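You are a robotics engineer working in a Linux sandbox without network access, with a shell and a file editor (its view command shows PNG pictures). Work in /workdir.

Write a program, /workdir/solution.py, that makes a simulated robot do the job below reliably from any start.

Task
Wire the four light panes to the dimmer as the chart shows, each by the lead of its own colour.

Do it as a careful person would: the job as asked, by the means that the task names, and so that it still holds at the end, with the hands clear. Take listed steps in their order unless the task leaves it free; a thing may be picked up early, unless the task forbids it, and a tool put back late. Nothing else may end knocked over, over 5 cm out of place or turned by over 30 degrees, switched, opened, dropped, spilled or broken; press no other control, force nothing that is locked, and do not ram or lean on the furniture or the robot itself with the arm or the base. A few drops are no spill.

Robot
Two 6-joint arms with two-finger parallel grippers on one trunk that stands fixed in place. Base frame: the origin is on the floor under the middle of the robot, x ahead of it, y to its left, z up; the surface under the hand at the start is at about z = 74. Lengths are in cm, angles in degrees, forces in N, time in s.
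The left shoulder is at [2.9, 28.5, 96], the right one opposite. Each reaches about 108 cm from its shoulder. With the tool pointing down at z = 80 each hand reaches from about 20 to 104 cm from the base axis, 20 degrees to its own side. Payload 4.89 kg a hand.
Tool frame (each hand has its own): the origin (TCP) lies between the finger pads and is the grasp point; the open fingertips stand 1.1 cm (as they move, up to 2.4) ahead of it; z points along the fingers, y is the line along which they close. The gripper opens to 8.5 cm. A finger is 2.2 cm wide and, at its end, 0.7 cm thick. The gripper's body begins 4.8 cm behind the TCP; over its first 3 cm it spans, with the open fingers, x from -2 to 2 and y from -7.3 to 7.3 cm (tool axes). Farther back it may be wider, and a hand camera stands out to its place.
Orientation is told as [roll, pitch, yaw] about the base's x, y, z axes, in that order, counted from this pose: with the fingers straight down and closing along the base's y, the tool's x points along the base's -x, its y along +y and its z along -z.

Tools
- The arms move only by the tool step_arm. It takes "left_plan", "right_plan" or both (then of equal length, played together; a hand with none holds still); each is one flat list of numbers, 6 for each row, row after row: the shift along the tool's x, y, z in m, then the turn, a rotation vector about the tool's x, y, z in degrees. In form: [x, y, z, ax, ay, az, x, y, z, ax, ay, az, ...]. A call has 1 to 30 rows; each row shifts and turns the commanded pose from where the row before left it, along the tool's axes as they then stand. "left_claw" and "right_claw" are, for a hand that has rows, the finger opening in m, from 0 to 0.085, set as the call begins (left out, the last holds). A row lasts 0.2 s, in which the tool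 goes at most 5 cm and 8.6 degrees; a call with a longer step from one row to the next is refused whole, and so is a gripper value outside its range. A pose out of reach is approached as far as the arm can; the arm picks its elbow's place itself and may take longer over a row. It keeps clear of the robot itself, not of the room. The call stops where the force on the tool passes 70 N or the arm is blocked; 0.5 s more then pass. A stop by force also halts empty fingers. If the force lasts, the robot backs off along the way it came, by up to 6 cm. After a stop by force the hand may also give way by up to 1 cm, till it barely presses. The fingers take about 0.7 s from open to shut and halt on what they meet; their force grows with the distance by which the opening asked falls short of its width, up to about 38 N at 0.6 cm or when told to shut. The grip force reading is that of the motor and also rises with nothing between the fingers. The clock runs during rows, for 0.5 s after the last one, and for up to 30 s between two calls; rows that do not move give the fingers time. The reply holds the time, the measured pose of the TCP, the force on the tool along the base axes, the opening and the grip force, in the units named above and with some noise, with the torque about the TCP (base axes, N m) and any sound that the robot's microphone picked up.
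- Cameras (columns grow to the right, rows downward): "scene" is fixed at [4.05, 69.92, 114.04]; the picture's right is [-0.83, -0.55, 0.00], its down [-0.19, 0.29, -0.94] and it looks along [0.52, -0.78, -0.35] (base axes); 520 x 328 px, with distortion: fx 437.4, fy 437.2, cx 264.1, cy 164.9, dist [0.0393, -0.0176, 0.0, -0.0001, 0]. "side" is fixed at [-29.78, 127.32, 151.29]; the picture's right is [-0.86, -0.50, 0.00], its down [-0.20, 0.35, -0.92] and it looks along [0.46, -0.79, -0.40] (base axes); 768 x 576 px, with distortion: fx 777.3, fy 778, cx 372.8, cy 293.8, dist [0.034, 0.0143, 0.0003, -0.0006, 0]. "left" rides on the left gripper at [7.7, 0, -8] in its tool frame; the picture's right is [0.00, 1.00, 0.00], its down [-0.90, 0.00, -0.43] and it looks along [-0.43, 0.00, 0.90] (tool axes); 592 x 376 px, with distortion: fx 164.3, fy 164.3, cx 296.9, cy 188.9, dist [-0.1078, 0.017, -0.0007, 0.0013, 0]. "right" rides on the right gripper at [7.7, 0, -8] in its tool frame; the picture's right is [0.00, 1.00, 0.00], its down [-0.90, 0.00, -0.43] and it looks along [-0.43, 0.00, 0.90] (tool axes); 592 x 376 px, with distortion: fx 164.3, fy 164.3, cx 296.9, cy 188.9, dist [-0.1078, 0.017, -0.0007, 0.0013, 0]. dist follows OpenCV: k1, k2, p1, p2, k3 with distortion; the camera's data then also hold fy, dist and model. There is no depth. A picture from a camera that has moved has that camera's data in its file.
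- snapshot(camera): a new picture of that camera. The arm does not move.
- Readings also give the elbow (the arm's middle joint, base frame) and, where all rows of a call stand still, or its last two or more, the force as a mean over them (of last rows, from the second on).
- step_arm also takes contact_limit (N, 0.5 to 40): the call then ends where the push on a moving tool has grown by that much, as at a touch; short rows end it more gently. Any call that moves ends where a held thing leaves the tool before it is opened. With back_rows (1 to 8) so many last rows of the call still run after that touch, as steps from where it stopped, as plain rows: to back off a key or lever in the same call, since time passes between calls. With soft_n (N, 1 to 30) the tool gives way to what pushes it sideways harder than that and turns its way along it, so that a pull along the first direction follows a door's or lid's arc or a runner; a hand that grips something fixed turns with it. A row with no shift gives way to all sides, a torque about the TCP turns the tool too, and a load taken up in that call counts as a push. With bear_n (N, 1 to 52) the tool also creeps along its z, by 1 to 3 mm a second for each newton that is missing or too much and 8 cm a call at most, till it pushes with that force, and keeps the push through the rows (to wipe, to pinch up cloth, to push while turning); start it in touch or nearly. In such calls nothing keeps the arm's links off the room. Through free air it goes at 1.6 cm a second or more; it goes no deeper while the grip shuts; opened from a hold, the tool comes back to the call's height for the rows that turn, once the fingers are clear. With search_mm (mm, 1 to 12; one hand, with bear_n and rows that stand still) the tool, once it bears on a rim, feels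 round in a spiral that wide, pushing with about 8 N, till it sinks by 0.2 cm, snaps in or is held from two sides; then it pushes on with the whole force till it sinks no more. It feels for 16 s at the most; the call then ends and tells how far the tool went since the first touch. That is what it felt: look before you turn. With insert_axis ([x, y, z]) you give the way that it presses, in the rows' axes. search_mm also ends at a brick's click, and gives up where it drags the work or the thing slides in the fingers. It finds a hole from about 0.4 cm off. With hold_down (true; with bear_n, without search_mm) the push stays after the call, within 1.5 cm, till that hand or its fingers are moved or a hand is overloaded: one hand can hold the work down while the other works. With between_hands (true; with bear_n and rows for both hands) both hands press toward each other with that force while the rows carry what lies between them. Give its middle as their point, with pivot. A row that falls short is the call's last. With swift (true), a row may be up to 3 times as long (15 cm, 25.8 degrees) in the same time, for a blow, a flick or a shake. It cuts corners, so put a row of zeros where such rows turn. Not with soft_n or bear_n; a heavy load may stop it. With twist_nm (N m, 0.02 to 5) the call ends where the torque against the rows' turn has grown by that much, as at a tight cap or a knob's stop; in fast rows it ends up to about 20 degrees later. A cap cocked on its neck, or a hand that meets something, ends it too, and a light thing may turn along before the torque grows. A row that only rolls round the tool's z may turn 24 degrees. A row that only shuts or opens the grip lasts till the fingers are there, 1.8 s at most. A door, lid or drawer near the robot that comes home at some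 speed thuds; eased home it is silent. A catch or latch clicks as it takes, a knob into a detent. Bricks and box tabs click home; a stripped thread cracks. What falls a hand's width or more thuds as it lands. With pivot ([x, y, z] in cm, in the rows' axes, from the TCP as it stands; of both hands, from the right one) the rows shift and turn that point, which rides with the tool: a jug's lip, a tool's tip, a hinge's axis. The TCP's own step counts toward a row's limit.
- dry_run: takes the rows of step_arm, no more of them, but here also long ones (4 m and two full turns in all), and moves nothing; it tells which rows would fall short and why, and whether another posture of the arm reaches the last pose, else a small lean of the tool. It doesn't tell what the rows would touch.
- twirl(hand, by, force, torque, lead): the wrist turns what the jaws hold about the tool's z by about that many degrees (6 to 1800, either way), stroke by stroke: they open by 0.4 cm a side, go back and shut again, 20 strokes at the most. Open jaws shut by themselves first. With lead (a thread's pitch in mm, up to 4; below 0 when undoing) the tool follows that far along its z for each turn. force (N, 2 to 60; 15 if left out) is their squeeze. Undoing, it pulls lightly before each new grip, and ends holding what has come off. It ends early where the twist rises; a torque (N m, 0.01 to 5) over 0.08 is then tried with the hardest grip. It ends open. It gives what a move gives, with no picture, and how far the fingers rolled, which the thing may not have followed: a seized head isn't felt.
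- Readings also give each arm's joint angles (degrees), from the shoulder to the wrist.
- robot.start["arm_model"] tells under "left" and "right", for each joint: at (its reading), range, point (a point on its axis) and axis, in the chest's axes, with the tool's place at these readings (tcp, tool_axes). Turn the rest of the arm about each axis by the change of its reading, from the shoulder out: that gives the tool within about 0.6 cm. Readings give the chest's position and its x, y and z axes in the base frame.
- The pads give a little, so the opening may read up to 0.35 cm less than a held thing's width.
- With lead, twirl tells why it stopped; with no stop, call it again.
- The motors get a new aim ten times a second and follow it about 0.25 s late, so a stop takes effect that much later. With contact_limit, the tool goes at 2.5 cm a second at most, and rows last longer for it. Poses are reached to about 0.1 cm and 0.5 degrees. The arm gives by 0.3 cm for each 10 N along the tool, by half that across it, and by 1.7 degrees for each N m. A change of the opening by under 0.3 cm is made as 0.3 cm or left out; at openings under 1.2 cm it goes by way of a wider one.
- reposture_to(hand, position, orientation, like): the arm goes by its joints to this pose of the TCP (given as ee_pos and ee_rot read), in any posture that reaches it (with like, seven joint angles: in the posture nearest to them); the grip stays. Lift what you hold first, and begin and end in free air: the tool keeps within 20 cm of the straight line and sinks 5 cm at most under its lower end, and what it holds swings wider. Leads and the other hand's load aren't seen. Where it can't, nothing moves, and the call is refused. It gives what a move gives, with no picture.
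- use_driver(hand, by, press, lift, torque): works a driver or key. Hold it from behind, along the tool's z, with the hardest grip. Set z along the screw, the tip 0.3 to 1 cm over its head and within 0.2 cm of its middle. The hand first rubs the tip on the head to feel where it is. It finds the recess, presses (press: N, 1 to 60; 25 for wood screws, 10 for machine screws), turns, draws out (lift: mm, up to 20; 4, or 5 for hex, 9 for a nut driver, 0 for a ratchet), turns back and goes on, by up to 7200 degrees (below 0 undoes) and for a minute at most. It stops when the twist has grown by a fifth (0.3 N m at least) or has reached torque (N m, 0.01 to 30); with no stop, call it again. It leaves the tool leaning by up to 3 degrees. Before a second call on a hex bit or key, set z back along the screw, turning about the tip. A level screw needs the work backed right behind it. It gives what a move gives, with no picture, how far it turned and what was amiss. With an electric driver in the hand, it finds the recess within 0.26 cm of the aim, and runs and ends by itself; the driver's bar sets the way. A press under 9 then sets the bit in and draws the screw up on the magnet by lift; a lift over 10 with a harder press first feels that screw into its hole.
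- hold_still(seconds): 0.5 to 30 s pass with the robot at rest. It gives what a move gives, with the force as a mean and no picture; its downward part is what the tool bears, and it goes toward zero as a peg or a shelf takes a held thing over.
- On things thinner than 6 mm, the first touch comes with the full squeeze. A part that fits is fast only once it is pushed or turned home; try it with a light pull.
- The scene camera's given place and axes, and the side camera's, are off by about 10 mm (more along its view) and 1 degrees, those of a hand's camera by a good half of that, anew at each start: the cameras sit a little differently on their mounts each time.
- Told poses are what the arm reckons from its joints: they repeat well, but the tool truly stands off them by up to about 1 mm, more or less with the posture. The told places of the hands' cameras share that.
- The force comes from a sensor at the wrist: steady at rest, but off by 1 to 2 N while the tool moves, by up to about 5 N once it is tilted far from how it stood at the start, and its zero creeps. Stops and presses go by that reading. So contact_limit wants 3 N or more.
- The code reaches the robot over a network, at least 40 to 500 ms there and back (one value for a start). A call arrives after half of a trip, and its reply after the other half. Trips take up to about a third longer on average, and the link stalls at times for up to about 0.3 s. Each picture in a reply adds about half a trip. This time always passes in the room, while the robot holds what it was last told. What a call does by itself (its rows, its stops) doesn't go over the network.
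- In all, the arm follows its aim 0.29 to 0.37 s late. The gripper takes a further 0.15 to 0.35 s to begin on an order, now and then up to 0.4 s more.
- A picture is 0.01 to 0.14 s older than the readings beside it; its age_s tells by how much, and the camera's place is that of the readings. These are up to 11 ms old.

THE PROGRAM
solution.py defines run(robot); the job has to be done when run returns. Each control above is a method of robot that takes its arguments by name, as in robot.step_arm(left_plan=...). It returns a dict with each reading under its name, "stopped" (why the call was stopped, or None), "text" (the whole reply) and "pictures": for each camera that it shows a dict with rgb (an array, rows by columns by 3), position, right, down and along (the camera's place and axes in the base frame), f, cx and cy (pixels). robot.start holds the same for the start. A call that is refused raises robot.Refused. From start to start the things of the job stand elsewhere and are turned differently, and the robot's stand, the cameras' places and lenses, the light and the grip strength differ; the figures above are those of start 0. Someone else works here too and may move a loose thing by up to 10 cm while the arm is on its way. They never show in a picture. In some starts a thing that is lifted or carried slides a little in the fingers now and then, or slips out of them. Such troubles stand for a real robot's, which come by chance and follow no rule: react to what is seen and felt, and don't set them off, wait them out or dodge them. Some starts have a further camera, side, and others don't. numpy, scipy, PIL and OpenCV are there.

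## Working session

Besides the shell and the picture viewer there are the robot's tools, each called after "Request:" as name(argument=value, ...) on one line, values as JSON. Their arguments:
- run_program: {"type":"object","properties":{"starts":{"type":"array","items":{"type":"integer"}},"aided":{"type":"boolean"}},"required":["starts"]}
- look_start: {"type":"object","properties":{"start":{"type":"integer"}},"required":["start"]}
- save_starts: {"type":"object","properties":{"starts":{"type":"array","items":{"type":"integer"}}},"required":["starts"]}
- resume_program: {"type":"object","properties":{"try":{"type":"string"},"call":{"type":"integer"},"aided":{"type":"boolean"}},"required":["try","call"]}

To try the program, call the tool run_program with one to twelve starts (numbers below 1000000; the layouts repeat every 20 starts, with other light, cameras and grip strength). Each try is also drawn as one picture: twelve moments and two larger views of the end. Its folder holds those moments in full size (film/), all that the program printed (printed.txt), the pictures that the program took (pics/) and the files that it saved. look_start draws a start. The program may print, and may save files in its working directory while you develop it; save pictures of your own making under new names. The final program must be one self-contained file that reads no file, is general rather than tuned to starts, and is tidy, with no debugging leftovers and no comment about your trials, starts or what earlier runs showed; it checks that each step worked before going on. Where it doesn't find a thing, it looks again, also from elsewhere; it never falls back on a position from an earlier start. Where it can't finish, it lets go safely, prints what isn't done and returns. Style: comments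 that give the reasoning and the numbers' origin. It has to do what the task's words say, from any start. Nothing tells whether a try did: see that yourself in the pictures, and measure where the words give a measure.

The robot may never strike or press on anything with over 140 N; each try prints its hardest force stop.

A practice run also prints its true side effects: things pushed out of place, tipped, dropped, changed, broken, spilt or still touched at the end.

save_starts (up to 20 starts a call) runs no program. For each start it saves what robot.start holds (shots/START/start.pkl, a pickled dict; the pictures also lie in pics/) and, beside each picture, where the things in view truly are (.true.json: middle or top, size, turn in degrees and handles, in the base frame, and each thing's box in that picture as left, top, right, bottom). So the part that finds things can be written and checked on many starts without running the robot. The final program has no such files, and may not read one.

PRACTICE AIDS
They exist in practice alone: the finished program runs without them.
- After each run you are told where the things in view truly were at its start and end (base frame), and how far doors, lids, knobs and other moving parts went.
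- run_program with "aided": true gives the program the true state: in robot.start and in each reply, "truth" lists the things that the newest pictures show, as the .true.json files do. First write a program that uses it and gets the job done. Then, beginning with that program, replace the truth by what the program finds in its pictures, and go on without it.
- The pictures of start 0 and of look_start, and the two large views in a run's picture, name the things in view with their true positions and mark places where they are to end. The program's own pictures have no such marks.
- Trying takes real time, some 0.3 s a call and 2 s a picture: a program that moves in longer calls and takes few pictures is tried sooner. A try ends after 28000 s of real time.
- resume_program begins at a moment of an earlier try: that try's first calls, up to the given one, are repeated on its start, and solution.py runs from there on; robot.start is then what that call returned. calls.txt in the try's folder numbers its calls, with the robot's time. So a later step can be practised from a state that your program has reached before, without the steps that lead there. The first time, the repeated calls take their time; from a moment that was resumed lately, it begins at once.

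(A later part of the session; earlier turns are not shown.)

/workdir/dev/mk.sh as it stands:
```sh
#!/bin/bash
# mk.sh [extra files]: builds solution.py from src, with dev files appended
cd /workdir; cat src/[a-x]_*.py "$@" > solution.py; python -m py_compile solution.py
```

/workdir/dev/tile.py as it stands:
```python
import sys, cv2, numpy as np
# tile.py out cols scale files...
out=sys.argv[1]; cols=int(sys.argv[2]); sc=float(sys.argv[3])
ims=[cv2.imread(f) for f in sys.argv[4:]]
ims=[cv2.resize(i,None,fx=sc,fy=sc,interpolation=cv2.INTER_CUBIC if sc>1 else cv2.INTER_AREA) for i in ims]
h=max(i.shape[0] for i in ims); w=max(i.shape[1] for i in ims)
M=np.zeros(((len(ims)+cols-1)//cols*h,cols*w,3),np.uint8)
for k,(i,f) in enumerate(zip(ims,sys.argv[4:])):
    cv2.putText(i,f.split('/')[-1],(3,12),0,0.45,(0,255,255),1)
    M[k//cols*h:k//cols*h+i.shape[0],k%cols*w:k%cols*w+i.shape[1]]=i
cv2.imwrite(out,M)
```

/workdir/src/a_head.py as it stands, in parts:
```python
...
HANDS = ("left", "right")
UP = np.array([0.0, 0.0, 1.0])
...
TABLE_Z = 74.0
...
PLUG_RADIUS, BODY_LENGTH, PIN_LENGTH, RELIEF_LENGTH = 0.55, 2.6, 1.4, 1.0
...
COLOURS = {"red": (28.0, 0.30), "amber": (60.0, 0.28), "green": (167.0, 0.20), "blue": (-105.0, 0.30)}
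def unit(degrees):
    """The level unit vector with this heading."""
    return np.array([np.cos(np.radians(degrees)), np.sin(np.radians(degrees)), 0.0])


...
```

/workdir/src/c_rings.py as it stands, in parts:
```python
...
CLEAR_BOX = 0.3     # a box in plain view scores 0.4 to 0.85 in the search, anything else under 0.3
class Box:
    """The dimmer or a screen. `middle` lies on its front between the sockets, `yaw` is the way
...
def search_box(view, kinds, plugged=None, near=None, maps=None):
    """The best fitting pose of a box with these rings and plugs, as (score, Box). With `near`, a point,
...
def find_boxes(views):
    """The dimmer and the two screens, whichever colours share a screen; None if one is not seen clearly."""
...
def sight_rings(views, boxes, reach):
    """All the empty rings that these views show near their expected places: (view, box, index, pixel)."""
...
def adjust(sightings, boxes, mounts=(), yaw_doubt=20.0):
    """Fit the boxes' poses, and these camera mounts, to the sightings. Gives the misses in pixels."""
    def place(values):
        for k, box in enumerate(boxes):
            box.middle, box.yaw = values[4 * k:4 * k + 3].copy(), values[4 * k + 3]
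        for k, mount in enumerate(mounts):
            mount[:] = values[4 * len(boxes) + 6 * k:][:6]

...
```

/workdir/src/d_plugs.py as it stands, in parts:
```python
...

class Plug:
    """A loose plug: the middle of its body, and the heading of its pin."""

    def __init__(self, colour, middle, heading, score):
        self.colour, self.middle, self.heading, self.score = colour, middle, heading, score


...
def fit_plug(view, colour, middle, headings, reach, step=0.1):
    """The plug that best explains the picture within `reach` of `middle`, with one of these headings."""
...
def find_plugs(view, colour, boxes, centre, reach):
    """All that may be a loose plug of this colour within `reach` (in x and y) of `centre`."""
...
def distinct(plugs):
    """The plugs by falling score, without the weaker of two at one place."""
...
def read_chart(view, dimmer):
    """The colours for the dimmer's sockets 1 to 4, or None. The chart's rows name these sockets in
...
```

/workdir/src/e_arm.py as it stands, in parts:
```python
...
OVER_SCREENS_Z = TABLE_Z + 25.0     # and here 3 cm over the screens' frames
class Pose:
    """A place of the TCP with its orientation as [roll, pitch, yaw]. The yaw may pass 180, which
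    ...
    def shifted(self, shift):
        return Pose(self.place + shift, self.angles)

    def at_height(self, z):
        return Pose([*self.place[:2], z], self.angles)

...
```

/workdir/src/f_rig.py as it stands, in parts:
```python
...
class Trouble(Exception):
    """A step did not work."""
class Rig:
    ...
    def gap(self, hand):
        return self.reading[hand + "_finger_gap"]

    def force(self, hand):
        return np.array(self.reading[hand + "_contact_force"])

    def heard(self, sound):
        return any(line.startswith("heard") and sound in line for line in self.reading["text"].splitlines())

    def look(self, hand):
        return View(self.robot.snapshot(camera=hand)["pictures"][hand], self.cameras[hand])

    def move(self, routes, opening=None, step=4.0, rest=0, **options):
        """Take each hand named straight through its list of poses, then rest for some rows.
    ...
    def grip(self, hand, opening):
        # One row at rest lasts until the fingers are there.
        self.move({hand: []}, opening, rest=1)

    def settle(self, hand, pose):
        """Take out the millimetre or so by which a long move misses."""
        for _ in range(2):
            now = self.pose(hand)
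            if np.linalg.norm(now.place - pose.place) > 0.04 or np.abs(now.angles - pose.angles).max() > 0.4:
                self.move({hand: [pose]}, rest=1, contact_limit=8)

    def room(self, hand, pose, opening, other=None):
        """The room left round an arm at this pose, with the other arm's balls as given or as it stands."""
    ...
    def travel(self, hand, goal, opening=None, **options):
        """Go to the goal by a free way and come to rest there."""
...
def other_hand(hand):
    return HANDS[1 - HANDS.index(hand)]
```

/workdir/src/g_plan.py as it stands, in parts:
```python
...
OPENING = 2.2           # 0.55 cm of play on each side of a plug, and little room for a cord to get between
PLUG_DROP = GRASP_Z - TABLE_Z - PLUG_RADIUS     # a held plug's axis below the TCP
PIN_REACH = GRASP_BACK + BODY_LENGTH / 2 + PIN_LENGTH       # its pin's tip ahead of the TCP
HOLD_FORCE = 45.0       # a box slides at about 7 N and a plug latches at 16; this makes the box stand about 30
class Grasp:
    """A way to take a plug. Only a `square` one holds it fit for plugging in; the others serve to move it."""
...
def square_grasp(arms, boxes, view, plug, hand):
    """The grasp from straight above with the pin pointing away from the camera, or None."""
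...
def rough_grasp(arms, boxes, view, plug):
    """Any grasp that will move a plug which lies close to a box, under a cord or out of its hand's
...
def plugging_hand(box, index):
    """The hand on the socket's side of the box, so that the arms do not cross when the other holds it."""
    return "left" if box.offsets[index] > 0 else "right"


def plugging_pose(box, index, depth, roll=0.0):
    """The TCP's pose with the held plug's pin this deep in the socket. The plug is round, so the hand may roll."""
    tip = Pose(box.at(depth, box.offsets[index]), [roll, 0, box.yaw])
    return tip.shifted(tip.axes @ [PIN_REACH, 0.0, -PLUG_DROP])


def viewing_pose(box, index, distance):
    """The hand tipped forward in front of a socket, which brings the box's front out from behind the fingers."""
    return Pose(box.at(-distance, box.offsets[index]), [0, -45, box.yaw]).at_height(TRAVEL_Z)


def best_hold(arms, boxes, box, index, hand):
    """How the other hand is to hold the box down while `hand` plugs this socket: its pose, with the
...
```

```bash
cd /workdir; cat > src/h_job.py <<'E'

# ---------------------------------------------------------------- the job

class Job(Rig):
    def __init__(self, robot):
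        super().__init__(robot)
        self.wanted = []        # (box, socket index, colour) for all eight sockets
        self.views = []         # the latest pictures of the table from above

    # ---- looking

    def station(self, hand, x, y, z, pitch):
        """A pose on this hand's side of the dimmer (before that is found: of the robot's middle)."""
        middle = self.boxes[0].middle[1] if self.boxes else 0.0
        return Pose([x, middle + self.arms[hand].side * y, TABLE_Z + z], [0, pitch, 0])

    def look_with_both(self, x, y, z, pitch):
        """Both hands go to like places on their own sides and take a picture."""
        goals = {hand: self.station(hand, x, y, z, pitch) for hand in HANDS}
        # The hand that is farther over to the other side makes way first.
        for hand in sorted(HANDS, key=lambda hand: self.arms[hand].side * (self.pose(hand).place - goals[hand].place)[1]):
            self.travel(hand, goals[hand], 8.5)
        return [self.look(hand) for hand in HANDS]

    def park(self, hand):
        """Out to its own side and up, where the other arm can work under it."""
        self.travel(hand, self.station(hand, 36, 36, 40, 0))

    def survey(self):
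        """Find the boxes, calibrate both cameras on their rings, and read the chart."""
        self.move({hand: [self.pose(hand).at_height(max(self.pose(hand).place[2], OVER_SCREENS_Z + 3))] for hand in HANDS})
        self.look_with_both(44, 14, 28, 0)      # a camera's first picture tells it the table's colour
        for x, y in ((41, 14), (36, 20), (44, 14), (32, 14)):
            self.boxes = []
            views = self.look_with_both(x, y, 17, -40)
            self.boxes = find_boxes(views) or []
            if self.boxes and self.calibrate(views):
                break
        else:
            raise Trouble("the dimmer and the screens were not found")
        for hand, x, y, z in (("left", 46, 14, 32), ("right", 46, 14, 32), ("left", 52, 0, 36), ("right", 38, 0, 40)):
            self.park(other_hand(hand))
            self.travel(hand, self.station(hand, x, y, z, -70))
            order = read_chart(self.look(hand), self.boxes[0])
            if order:
                break
        else:
            raise Trouble("the chart could not be read")
        self.wanted = [(self.boxes[0], index, colour) for index, colour in enumerate(order)]
        self.wanted += [(box, index, colour) for box in self.boxes[1:] for index, colour in enumerate(box.kinds)]

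    def calibrate(self, views):
        """A camera's told mount is off by up to a centimetre. The rings stand still, so seeing them with
        the hand turned several ways shows that error. Tells whether the pictures then agree."""
        dimmer = self.boxes[0]
        for hand in HANDS:
            self.park(other_hand(hand))
            for pitch, turn, distance, above_axis in ((-40, 0, 18, 0), (-40, -35, 20, 0), (-40, 35, 20, 0),
                                                      (-58, 0, 20, -8), (-15, 0, 19, 5)):
                pose = Pose(dimmer.middle, [0, pitch, turn * self.arms[hand].side])
                # The camera sits at [7.7, 0, -8] in the tool's axes and sees best 30 degrees off the tool's z.
                sight = np.radians(30 + above_axis)
                pose = pose.shifted(pose.axes @ (distance * np.array([np.sin(sight), 0, -np.cos(sight)]) - [7.7, 0, -8]))
                if self.room(hand, pose, 8.5) > 1.0:
                    self.travel(hand, pose, 8.5)
                    views = views + [self.look(hand)]
        mounts = [camera.mount for camera in self.cameras.values()]
        for reach in (2.0, 0.6):    # first within the uncalibrated error, short of the next ring; then close by
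            sightings = sight_rings(views, self.boxes, reach)
            if len(sightings) < 24:
                return False
            misses = adjust(sightings, self.boxes, mounts)
        seen = {(id(box), index) for _, box, index, _ in sightings}
        return len(seen) == 8 and np.percentile(misses, 80) < 1.0

    def follow_box(self, box, views):
        """Bring a box's pose up to date, as it may have been moved. Tells whether it was seen."""
        free = len(box.kinds) - len(box.plugged)
        score, found = max((search_box(view, box.kinds, box.plugged, box.middle) for view in views),
                           key=lambda result: result[0])
        if score > CLEAR_BOX and (np.linalg.norm(found.middle - box.middle) > 1.5 or abs(found.yaw - box.yaw) > 12):
            box.middle, box.yaw = found.middle, found.yaw
        sightings = sight_rings(views, [box], 1.5)
        if sightings:
            adjust(sightings, [box], yaw_doubt=3.0)
        return bool(sightings) or (free == 0 and score > CLEAR_BOX)

    def look_over(self):
        """Check the boxes, then picture the table from above."""
        views = self.look_with_both(self.boxes[0].middle[0] - 16, 14, 17, -40)
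        for box in self.boxes:
            self.follow_box(box, views)
        self.views = self.look_with_both(47, 14, 24, 0)

    def loose_plugs(self, colour, count):
        """The likeliest loose plugs of this colour, each with the picture that shows it best."""
        found = {}
        for view in self.views:
            for plug in find_plugs(view, colour, self.boxes, view.place, 36):
                if plug.score > CLEAR_PLUG:
                    plug.score -= np.linalg.norm((plug.middle - view.place)[:2]) / 400      # the nearer camera counts
                    found[plug] = view
        return [(plug, found[plug]) for plug in distinct(found)[:count]]

    # ---- choosing

    def open_sockets(self):
        return [(box, index, colour) for box, index, colour in self.wanted if index not in box.plugged]

    def choose(self):
        """The next grasp, and the socket that it is for."""
        choices = []
        for colour in COLOURS:
            sockets = [(box, index) for box, index, wanted in self.open_sockets() if wanted == colour]
            for plug, view in self.loose_plugs(colour, len(sockets)) if sockets else ():
                box, index = sockets[0]
                grasp = square_grasp(self.arms, self.boxes, view, plug, plugging_hand(box, index))
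                if grasp is None:
                    grasp = rough_grasp(self.arms, self.boxes, view, plug)
                if grasp is not None:
                    # Plugs near the boxes go first, before the seated leads come to lie over them.
                    rank = 10 * grasp.cost * grasp.square + 12 * (not grasp.square) - plug.middle[0] / 2
                    choices.append((rank, grasp, box, index))
        if not choices:
            raise Trouble("no plug was found that can be taken")
        return min(choices, key=lambda choice: choice[0])[1:]

    # ---- handling

    def take(self, grasp):
        """Look at the plug from close by, take it and lift it. Gives the grasp as it was made."""
        hand, plug = grasp.hand, grasp.plug
        self.park(other_hand(hand))
        for height in (8.5, 4.0):
            self.travel(hand, grasp.pose.at_height(grasp.pose.place[2] + height), grasp.opening) if height > 5 else \
                self.move({hand: [grasp.pose.at_height(grasp.pose.place[2] + height)]}, rest=1)
            view = self.look(hand)
            plug = fit_plug(view, plug.colour, plug.middle, plug.heading + np.arange(-12, 12.1, 1.5), 0.8, 0.05)
            if plug.score < 0.65:
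                raise Trouble("the plug is not where it was")
            if grasp.square:
                grasp = square_grasp(self.arms, self.boxes, view, plug, hand)
                if grasp is None:
                    raise Trouble("the plug is too close to a box")
        above = grasp.pose.shifted(0.8 * UP)
        self.move({hand: [above]}, rest=1)
        self.settle(hand, above)
        self.move({hand: [grasp.pose]}, step=0.2, contact_limit=4)
        self.grip(hand, 0.0)
        if grasp.square and not 0.95 < self.gap(hand) < 1.2:
            raise Trouble(f"the fingers shut to {self.gap(hand)} cm, which is not a plug's width")
        return grasp

    def carry(self, hand, goal):
        """Travel with a plug, slowly, and stop if its cord pulls."""
        self.travel(hand, goal, contact_limit=7)
        if self.gap(hand) < 0.2:
            raise Trouble("the plug slipped out")

    def hold_box(self, holder, pose):
        """Press the box onto the table with the shut fingertips, and leave the push on."""
        self.travel(holder, pose.shifted(1.0 * UP), 0.0)
        if not self.move({holder: [pose.shifted(-0.8 * UP)]}, step=0.2, contact_limit=4):
            raise Trouble("the box is not under the holding hand")
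        self.move({holder: []}, rest=5, bear_n=HOLD_FORCE, hold_down=True, insert_axis=list(-pose.axes[2]))
        if self.force(holder)[2] < 0.7 * HOLD_FORCE:
            raise Trouble("the hold did not build up")

    def depth(self, hand, box):
        """How deep the held plug's pin is behind the box's front."""
        pose = self.pose(hand)
        return (pose.place + pose.axes @ [-PIN_REACH, 0.0, PLUG_DROP] - box.middle) @ unit(box.yaw)

    def push_in(self, hand, box, index, roll):
        ready = plugging_pose(box, index, -0.6, roll)
        self.carry(hand, ready)
        self.settle(hand, ready)
        self.move({hand: [plugging_pose(box, index, 0.9, roll)]}, step=0.1, contact_limit=9)
        if self.depth(hand, box) < 0.5:
            self.move({hand: [ready]})
            raise Trouble("the pin did not find the socket")
        self.move({hand: [plugging_pose(box, index, PIN_LENGTH + 0.6, roll)]}, step=0.08, contact_limit=18)
        if not self.heard("snap"):
            raise Trouble("the plug did not latch")

    def plug_in(self, grasp, box, index):
        hand, holder = grasp.hand, other_hand(grasp.hand)
        self.carry(hand, viewing_pose(box, index, 11.0))
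        if not self.follow_box(box, [self.look(hand)]):
            raise Trouble("the socket is not in view")
        hold = best_hold(self.arms, self.boxes, box, index, hand)
        if hold is None:
            raise Trouble("there is no room to hold the box")
        self.hold_box(holder, hold[0])
        self.carry(hand, viewing_pose(box, index, 6.0))
        sightings = sight_rings([self.look(hand)], [box], 1.0)
        if sightings:
            adjust(sightings, [box], yaw_doubt=1.5)
        self.push_in(hand, box, index, hold[1])
        box.plugged[index] = grasp.plug.colour
        self.grip(hand, OPENING)
        self.move({hand: [self.pose(hand).shifted(-2.5 * self.pose(hand).axes[:, 2])]})
        self.move({holder: [self.pose(holder).shifted(4 * UP)]})
        self.move({hand: [self.pose(hand).shifted(2.3 * UP - 3 * unit(box.yaw))]})

    def wire(self):
        for _ in range(8):
            self.look_over()
            grasp, box, index = self.choose()
            grasp = self.take(grasp)
            self.plug_in(grasp, box, index)


def run(robot):
    job = Job(robot)
    try:
        job.survey()
        job.wire()
    except Trouble as trouble:
        print("Not done:", trouble)
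E
sed -i 's/^class Plug:/CLEAR_PLUG = 0.77   # a plug in plain view fits its outline by over 0.87, a brass nut by under 0.74\n\n\nclass Plug:/' src/d_plugs.py
cat > dev/dbg.py <<'E'

# ======== dev overlay (never part of the final program)
import time as _time, pickle as _pickle
_f=lambda a,n=2:'['+','.join(f'{v:.{n}f}' for v in np.ravel(a))+']'
_LOG=open('log.txt','w')
def log(*a): print(*a,file=_LOG,flush=True)
class _Spy:
    def __init__(s,r): s.r=r; s.start=r.start; s.Refused=r.Refused; s.n=0; s.truth=[]; s.t0=_time.time()
    def snapshot(s,**k):
        x=s.r.snapshot(**k); s.n+=1; s.truth=x.get('truth',[]); log(f'  #{s.n} snap',k['camera']); return x
    def step_arm(s,**k):
        x=s.r.step_arm(**k); s.n+=1
        hs=[h for h in HANDS if h+'_plan' in k]
        o={a:(np.round(b,2).tolist() if isinstance(b,list) else b) for a,b in k.items() if 'plan' not in a}
        extra=[l for l in x['text'].splitlines() if l.startswith('heard') or ':' not in l]
        log(f"  #{s.n} t{x['t']:.0f}/{_time.time()-s.t0:.0f}",*[f"{h[0].upper()} {len(k[h+'_plan'])//6}r {_f(x[h+'_ee_pos'])} {_f(x[h+'_ee_rot'],1)} F{_f(x[h+'_contact_force'],1)} g{x[h+'_finger_gap']}" for h in hs],o or '',('STOP '+x['stopped'][:90]) if x['stopped'] else '',*extra)
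        return x
    def __getattr__(s,a): return getattr(s.r,a)
def _d(x):
    if isinstance(x,Grasp): return f"Grasp({x.hand} {x.plug.colour} {_f(x.plug.middle[:2])} h{x.plug.heading:.0f} s{x.plug.score:.2f} sq={x.square} cost={x.cost:.2f} {_f(x.pose.place)} {_f(x.pose.angles,0)} o{x.opening:.1f})"
    if isinstance(x,Box): return f"Box({x.kinds[0]} {_f(x.middle)} {x.yaw:.1f} {list(x.plugged)})"
    if isinstance(x,Pose): return f"{_f(x.place)}{_f(x.angles,0)}"
    if isinstance(x,(tuple,list)): return '('+' '.join(map(_d,x))+')'
    if isinstance(x,View): return 'V'
    if isinstance(x,Plug): return f'Plug({x.colour} {_f(x.middle)} h{x.heading:.0f} s{x.score:.2f})'
    if isinstance(x,float): return f'{x:.2f}'
    return str(x)
def _trace(name):
    f=getattr(Job,name,None)
    if f is None: return
    def g(self,*a,**k):
        log('>',name,_d(a))
        try: r=f(self,*a,**k)
        except Trouble as e:
            log('! TROUBLE in',name,':',e)
            if not getattr(e,'told',0): e.told=1; print(f'#{self.robot.n} {name}: {e}'[:150])
            raise
        log('<',name,_d(r),_d(a) if name in('follow_box',) else '')
        return r
    setattr(Job,name,g)
for _n in 'calibrate follow_box choose take hold_box push_in plug_in put_down shift_plug recover seated in_hand loose_plugs'.split(): _trace(_n)
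_run=run
def run(robot):
    spy=_Spy(robot)
    _run(spy)
    print('calls',spy.n,'real',round(_time.time()-spy.t0))
E
cat > dev/e2.py <<'E'

def _push(self,hand,box,index,roll):
    ready = plugging_pose(box, index, -0.6, roll)
    self.carry(hand, ready); self.look(hand)
    for dy,dz in ((0,0),(0.1,0),(0.2,0),(0.3,0),(-0.1,0),(-0.2,0),(-0.3,0),(0,0.1),(0,0.2),(0,0.3),(0,-0.1),(0,-0.2),(0,-0.3)):
        o=dy*unit(box.yaw+90)+dz*UP
        self.move({hand:[ready.shifted(o)]},rest=1); self.settle(hand,ready.shifted(o))
        st=self.move({hand: [plugging_pose(box, index, 0.7, roll).shifted(o)]}, step=0.1, contact_limit=9)
        e=self.pose(hand).place-ready.place
        print(dy,dz,'depth %.2f'%self.depth(hand,box),'at %.2f %.2f'%(e@unit(box.yaw+90),e[2]),self.force(hand),bool(st))
        self.move({hand:[ready.shifted(o)]},step=0.3)
    self.look(hand)
    raise Trouble('end')
Job.push_in=_push
E
dev/mk.sh dev/dbg.py dev/e2.py
```

```text
(no output)
```

Request:
run_program(starts=[0], aided=true)

```text
start 0: the program ran to its end; ended at 199 s after 118 calls; force stops 0; side effects: lp dimmer is still touched; lp green lead b is still touched; picture: runs/009_start0/film.png
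truly, at the start (base frame, cm): green lead middle [50.3, -19.3, 74.3]; green plug middle [45.2, -5.6, 74.5], turned -157.0 degrees; green plug middle [50.0, -4.9, 74.5], turned -173.0 degrees; amber lead middle [41.4, 29.2, 74.2]; amber plug middle [34.2, 16.6, 74.5], turned -8.0 degrees; amber plug middle [38.7, 14.9, 74.5], turned -16.0 degrees; red lead middle [43.6, 16.9, 74.2]; red plug middle [41.2, 2.5, 74.5], turned 38.0 degrees; red plug middle [45.4, 4.8, 74.5], turned 40.0 degrees; blue lead middle [44.3, -23.5, 74.3]; blue plug middle [35.6, -11.8, 74.5], turned 27.0 degrees; blue plug middle [40.0, -9.7, 74.5], turned 25.0 degrees; red and blue screen middle [64.3, -23.9, 83.9], turned -85.0 degrees; green and amber screen middle [65.6, 23.7, 83.9], turned -90.0 degrees; dimmer middle [64.1, -0.5, 77.3], turned -91.0 degrees; wiring chart middle [84.9, 5.3, 91.3], turned -87.0 degrees
truly, at the end (base frame, cm): green lead middle [48.3, -11.9, 75.1]; green plug middle [44.6, -4.5, 74.6], turned 157.0 degrees; green plug middle [56.6, 2.0, 78.1], turned -92.0 degrees; amber lead middle [41.4, 29.2, 74.2]; amber plug middle [34.2, 16.6, 74.5], turned -8.0 degrees; amber plug middle [38.7, 14.9, 74.5], turned -16.0 degrees; red lead middle [43.6, 16.9, 74.2]; red plug middle [41.2, 2.5, 74.5], turned 38.0 degrees; red plug middle [45.4, 4.8, 74.5], turned 40.0 degrees; blue lead middle [44.4, -23.5, 74.3]; blue plug middle [35.6, -11.8, 74.5], turned 27.0 degrees; blue plug middle [40.1, -9.6, 74.6], turned 35.0 degrees; dimmer middle [64.2, -0.5, 77.3], turned -91.0 degrees; red and blue screen middle [64.3, -23.9, 83.9], turned -85.0 degrees; green and amber screen middle [65.6, 23.7, 83.9], turned -90.0 degrees; wiring chart middle [84.9, 5.3,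 91.3], turned -87.0 degrees
0 0 depth 0.48 at -0.07 -0.07 [-6.  -1.4 -0.5] False
0.1 0 depth 0.46 at -0.07 -0.06 [-4.9 -2.1  1. ] False
0.2 0 depth -0.02 at 0.19 -0.02 [-2.1  0.4  0.8] True
0.3 0 depth -0.01 at 0.26 -0.02 [-1.9  0.9  0. ] True
-0.1 0 depth 0.44 at -0.14 -0.06 [-5.4  0.5 -0.1] False
-0.2 0 depth 0.60 at -0.11 -0.06 [-1.6  3.  -2.8] False
-0.3 0 depth 0.63 at -0.13 -0.05 [-2.2  4.3  0.3] False
0 0.1 depth 0.39 at -0.07 -0.03 [-5.  -2.1 -3.3] False
0 0.2 depth 0.14 at -0.05 0.04 [-1.2 -0.4 -2. ] True
0 0.3 depth 0.02 at -0.03 0.30 [-2.   1.9 -0.1] True
0 -0.1 depth 0.47 at -0.08 -0.03 [-4.9 -1.9  1.7] False
0 -0.2 depth 0.12 at -0.03 -0.14 [-0.6 -0.8  0.6] True
0 -0.3 depth 0.01 at 0.02 -0.40 [-1.9  0.9  0.1] True
#118 plug_in: end
Not done: end
calls 118 real 144
```

```bash
cd /workdir/runs/009_start0; ls; ls pics | tr '\n' ' '; sed -n '/follow_box/,$p' log.txt | cut -c1-230 | head -75; python ../../dev/tile.py ../../dev/t.png 2 1.3 $(ls pics/*left.png | tail -6)
```

```text
calls.txt
film
film.png
log.txt
pics
printed.txt
solution.py
000_left.json 000_left.png 000_right.json 000_right.png 000_scene.json 000_scene.png 000_side.json 000_side.png 005_left.json 005_left.png 006_right.json 006_right.png 009_left.json 009_left.png 010_right.json 010_right.png 014_left.json 014_left.png 016_left.json 016_left.png 019_left.json 019_left.png 021_left.json 021_left.png 024_left.json 024_left.png 028_right.json 028_right.png 030_right.json 030_right.png 033_right.json 033_right.png 035_right.json 035_right.png 038_right.json 038_right.png 042_left.json 042_left.png 046_left.json 046_left.png 047_right.json 047_right.png 051_left.json 051_left.png 052_right.json 052_right.png 056_left.json 056_left.png 058_left.json 058_left.png 067_left.json 067_left.png 074_left.json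 074_left.png 076_left.json 076_left.png 144_left.json 144_left.png > follow_box (Box(white [59.59,-0.36,78.25] -1.0 []) (V V))
< follow_box True (Box(white [59.60,-0.37,78.24] -0.8 []) (V V))
> follow_box (Box(red [59.72,-24.18,78.22] 5.0 []) (V V))
< follow_box True (Box(red [59.73,-24.19,78.23] 4.8 []) (V V))
> follow_box (Box(green [60.92,23.68,78.28] -0.3 []) (V V))
< follow_box True (Box(green [60.97,23.69,78.26] -0.4 []) (V V))
  #39 t64/30 R 8r [46.96,-14.30,97.97] [-0.3,-0.1,0.0] F[-0.6,-0.1,-0.6] g8.53 {'right_claw': 0.085} 
  #40 t67/31 L 8r [47.03,13.53,97.95] [0.3,0.2,-0.1] F[-0.1,-0.1,-0.3] g8.53 {'left_claw': 0.085} 
  #41 snap left
  #42 snap right
> choose ()
> loose_plugs (red 2)
< loose_plugs ((Plug(red [45.25,5.10,74.55] h-62 s0.96) V) (Plug(red [41.11,2.72,74.55] h-60 s0.95) V)) 
> loose_plugs (amber 2)
< loose_plugs ((Plug(amber [38.86,15.27,74.55] h-110 s0.98) V) (Plug(amber [34.36,16.94,74.55] h-110 s0.96) V)) 
> loose_plugs (green 2)
< loose_plugs ((Plug(green [45.31,-5.79,74.55] h112 s0.95) V) (Plug(green [50.01,-5.07,74.55] h99 s0.94) V)) 
> loose_plugs (blue 2)
< loose_plugs ((Plug(blue [35.70,-11.87,74.55] h117 s0.97) V) (Plug(blue [40.07,-9.85,74.55] h116 s0.97) V)) 
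< choose (Grasp(left green [50.01,-5.07] h99 s0.94 sq=True cost=0.00 [50.04,-5.31,76.47] [0,0,99] o2.2) Box(white [59.60,-0.37,78.24] -0.8 []) 1) 
> take (Grasp(left green [50.01,-5.07] h99 s0.94 sq=True cost=0.00 [50.04,-5.31,76.47] [0,0,99] o2.2))
  #43 t71/34 R 10r [36.01,-36.35,113.97] [0.0,0.1,0.1] F[-0.1,0.6,-0.4] g8.53  
  #44 t75/35 L 15r [50.11,-5.34,85.00] [-0.2,0.2,99.0] F[-0.4,0.0,0.6] g2.19 {'left_claw': 0.022000000000000002} 
  #45 snap left
  #46 t76/36 L 3r [50.09,-5.26,80.50] [-0.1,0.0,99.0] F[-0.4,-0.1,-0.4] g2.19  
  #47 snap left
  #48 t78/37 L 2r [49.94,-5.24,77.32] [-0.1,0.0,99.0] F[-0.6,-0.6,-0.2] g2.19  
  #49 t78/37 L 2r [50.06,-5.28,77.21] [-0.1,0.0,99.0] F[0.2,-0.2,0.1] g2.19 {'contact_limit': 8} 
  #50 t80/38 L 2r [50.09,-5.28,77.33] [0.4,0.2,99.0] F[0.2,-0.1,-0.2] g2.19 {'contact_limit': 8} 
  #51 t81/38 L 5r [50.02,-5.30,76.42] [0.0,0.0,99.0] F[0.3,0.1,0.2] g2.19 {'contact_limit': 4} 
  #52 t82/39 L 1r [50.02,-5.30,76.42] [0.0,0.0,99.0] F[0.2,0.0,-0.2] g1.08 {'left_claw': 0.0} 
< take Grasp(left green [50.00,-5.02] h99 s0.93 sq=True cost=0.12 [50.04,-5.26,76.47] [0,0,99] o2.2) 
> plug_in (Grasp(left green [50.00,-5.02] h99 s0.93 sq=True cost=0.12 [50.04,-5.26,76.47] [0,0,99] o2.2) Box(white [59.60,-0.37,78.24] -0.8 []) 1)
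  #53 t91/48 L 24r [48.58,2.10,85.14] [0.7,-45.1,-1.4] F[-2.7,-1.7,-1.0] g1.08 {'contact_limit': 7} 
  #54 snap left
> follow_box (Box(white [59.60,-0.37,78.24] -0.8 []) (V))
< follow_box True (Box(white [59.59,-0.34,78.26] -0.7 []) (V))
> hold_box (right [63.49,-7.38,82.89][12,-12,-3])
  #55 t96/53 R 15r [63.61,-7.51,83.91] [12.0,-11.8,-3.3] F[-0.2,-0.7,-0.2] g0.0 {'right_claw': 0.0} 
  #56 t98/54 R 10r [63.59,-7.44,83.21] [12.0,-12.0,-3.3] F[-0.2,-0.6,0.4] g0.0 {'contact_limit': 4} STOP stopped in row 7 (right hand): the force on the tool changed by as much as was asked; the 
  #57 t99/55 R 5r [63.60,-7.48,83.12] [12.8,-11.9,-3.4] F[-8.1,-4.1,43.6] g0.0 {'bear_n': 45.0, 'hold_down': True, 'insert_axis': [0.2, -0.21, 0.96]} 
< hold_box None 
  #58 t103/58 L 4r [53.71,2.01,84.91] [0.2,-44.8,-1.0] F[-4.0,-1.4,-1.1] g1.08 {'contact_limit': 7} 
  #59 snap left
  #60 t108/62 L 12r [56.12,2.40,80.13] [-11.9,-0.1,-0.6] F[1.2,0.7,-0.3] g1.08 {'contact_limit': 7} 
  #61 snap left
  #62 t109/63 L 2r [56.11,2.40,80.14] [-11.9,-0.1,-0.6] F[1.0,0.6,-0.2] g1.08  
  #63 t112/66 L 13r [57.20,2.31,80.05] [-12.3,0.6,-1.2] F[-6.0,-1.4,-0.5] g1.08 {'contact_limit': 9} 
  #64 t114/67 L 4r [56.31,2.46,80.24] [-12.3,-0.7,-0.4] F[0.6,0.0,-0.5] g1.08  
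  #65 t115/67 L 2r [56.08,2.50,80.07] [-12.0,0.0,-0.9] F[0.2,0.5,-0.1] g1.08  
  #66 t116/68 L 2r [56.14,2.47,80.12] [-12.0,0.0,-0.9] F[0.4,0.4,-0.2] g1.08 {'contact_limit': 8} 
  #67 t117/69 L 2r [56.08,2.46,80.21] [-11.6,0.3,-0.4] F[0.7,0.9,-0.1] g1.08 {'contact_limit': 8} 
  #68 t120/72 L 14r [57.17,2.31,80.06] [-12.1,0.2,-1.1] F[-4.9,-2.1,1.0] g1.08 {'contact_limit': 9} 
  #69 t122/73 L 4r [56.26,2.64,80.04] [-12.0,-0.6,-0.6] F[1.2,0.5,0.0] g1.08  
  #70 t123/74 L 2r [56.09,2.58,80.11] [-11.9,0.2,-0.6] F[0.3,1.2,-1.1] g1.08  
  #71 t126/76 L 14r [56.69,2.57,80.10] [-12.2,0.2,-0.7] F[-2.1,0.4,0.8] g1.08 {'contact_limit': 9} STOP stopped in row 11 (left hand): the force on the tool changed by as much as was asked; the 
  #72 t127/77 L 2r [56.12,2.53,80.15] [-12.0,-0.2,-0.7] F[0.5,1.2,0.1] g1.08  
  #73 t128/78 L 2r [56.09,2.75,80.13] [-12.0,-0.2,-0.7] F[1.4,0.3,-0.2] g1.08  
  #74 t129/79 L 2r [56.15,2.71,80.13] [-11.8,0.4,-1.2] F[1.3,0.4,0.3] g1.08 {'contact_limit': 8} 
  #75 t130/80 L 2r [56.14,2.65,80.10] [-12.3,0.0,-0.7] F[0.6,0.5,-0.5] g1.08 {'contact_limit': 8} 
  #76 t133/82 L 13r [56.71,2.64,80.10] [-11.9,0.3,-0.8] F[-1.9,0.9,0.0] g1.08 {'contact_limit': 9} STOP stopped in row 11 (left hand): the force on the tool changed by as much as was asked; the 
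  #77 t134/84 L 3r [56.13,2.72,80.18] [-12.1,-0.4,-0.8] F[0.2,0.7,0.1] g1.08  
  #78 t135/85 L 2r [56.10,2.23,80.10] [-11.9,0.2,-0.3] F[0.3,1.3,-0.1] g1.08  
  #79 t136/86 L 2r [56.12,2.34,80.16] [-12.3,-0.2,-1.0] F[0.9,0.4,-0.4] g1.08 {'contact_limit': 8} 
  #80 t138/87 L 2r [56.08,2.27,80.08] [-11.9,0.0,-1.0] F[1.7,0.6,-1.2] g1.08 {'contact_limit': 8} 
  #81 t141/90 L 14r [57.15,2.24,80.06] [-11.9,0.3,-0.5] F[-5.4,0.5,-0.1] g1.08 {'contact_limit': 9} 
  #82 t142/91 L 4r [56.34,2.30,80.17] [-11.9,0.0,-0.5] F[0.9,0.8,-0.4] g1.08  
  #83 t144/92 L 2r [56.05,2.19,80.12] [-11.9,-0.1,-1.0] F[1.5,1.3,-0.3] g1.08  
  #84 t145/93 L 2r [56.05,2.20,80.12] [-11.9,-0.1,-0.9] F[1.4,1.1,-0.3] g1.08 {'contact_limit': 8} 
  #85 t146/94 L 2r [56.13,2.21,80.05] [-12.6,0.0,-0.4] F[0.8,0.7,-0.1] g1.08 {'contact_limit': 8} 
  #86 t149/97 L 13r [57.31,2.26,80.06] [-11.7,0.2,-0.8] F[-1.6,3.0,-2.8] g1.08 {'contact_limit': 9} 
  #87 t151/99 L 5r [56.27,2.10,80.26] [-11.9,-0.2,-0.9] F[0.8,1.3,-0.5] g1.08  
  #88 t152/100 L 2r [56.06,2.10,80.16] [-11.9,-0.2,-0.9] F[1.2,0.5,-0.9] g1.08  
  #89 t153/101 L 2r [56.13,2.09,80.11] [-12.1,0.2,-0.9] F[1.2,0.2,-0.7] g1.08 {'contact_limit': 8} 
  #90 t156/104 L 13r [57.34,2.24,80.07] [-12.0,0.3,-0.2] F[-2.2,4.3,0.3] g1.08 {'contact_limit': 9} 
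```

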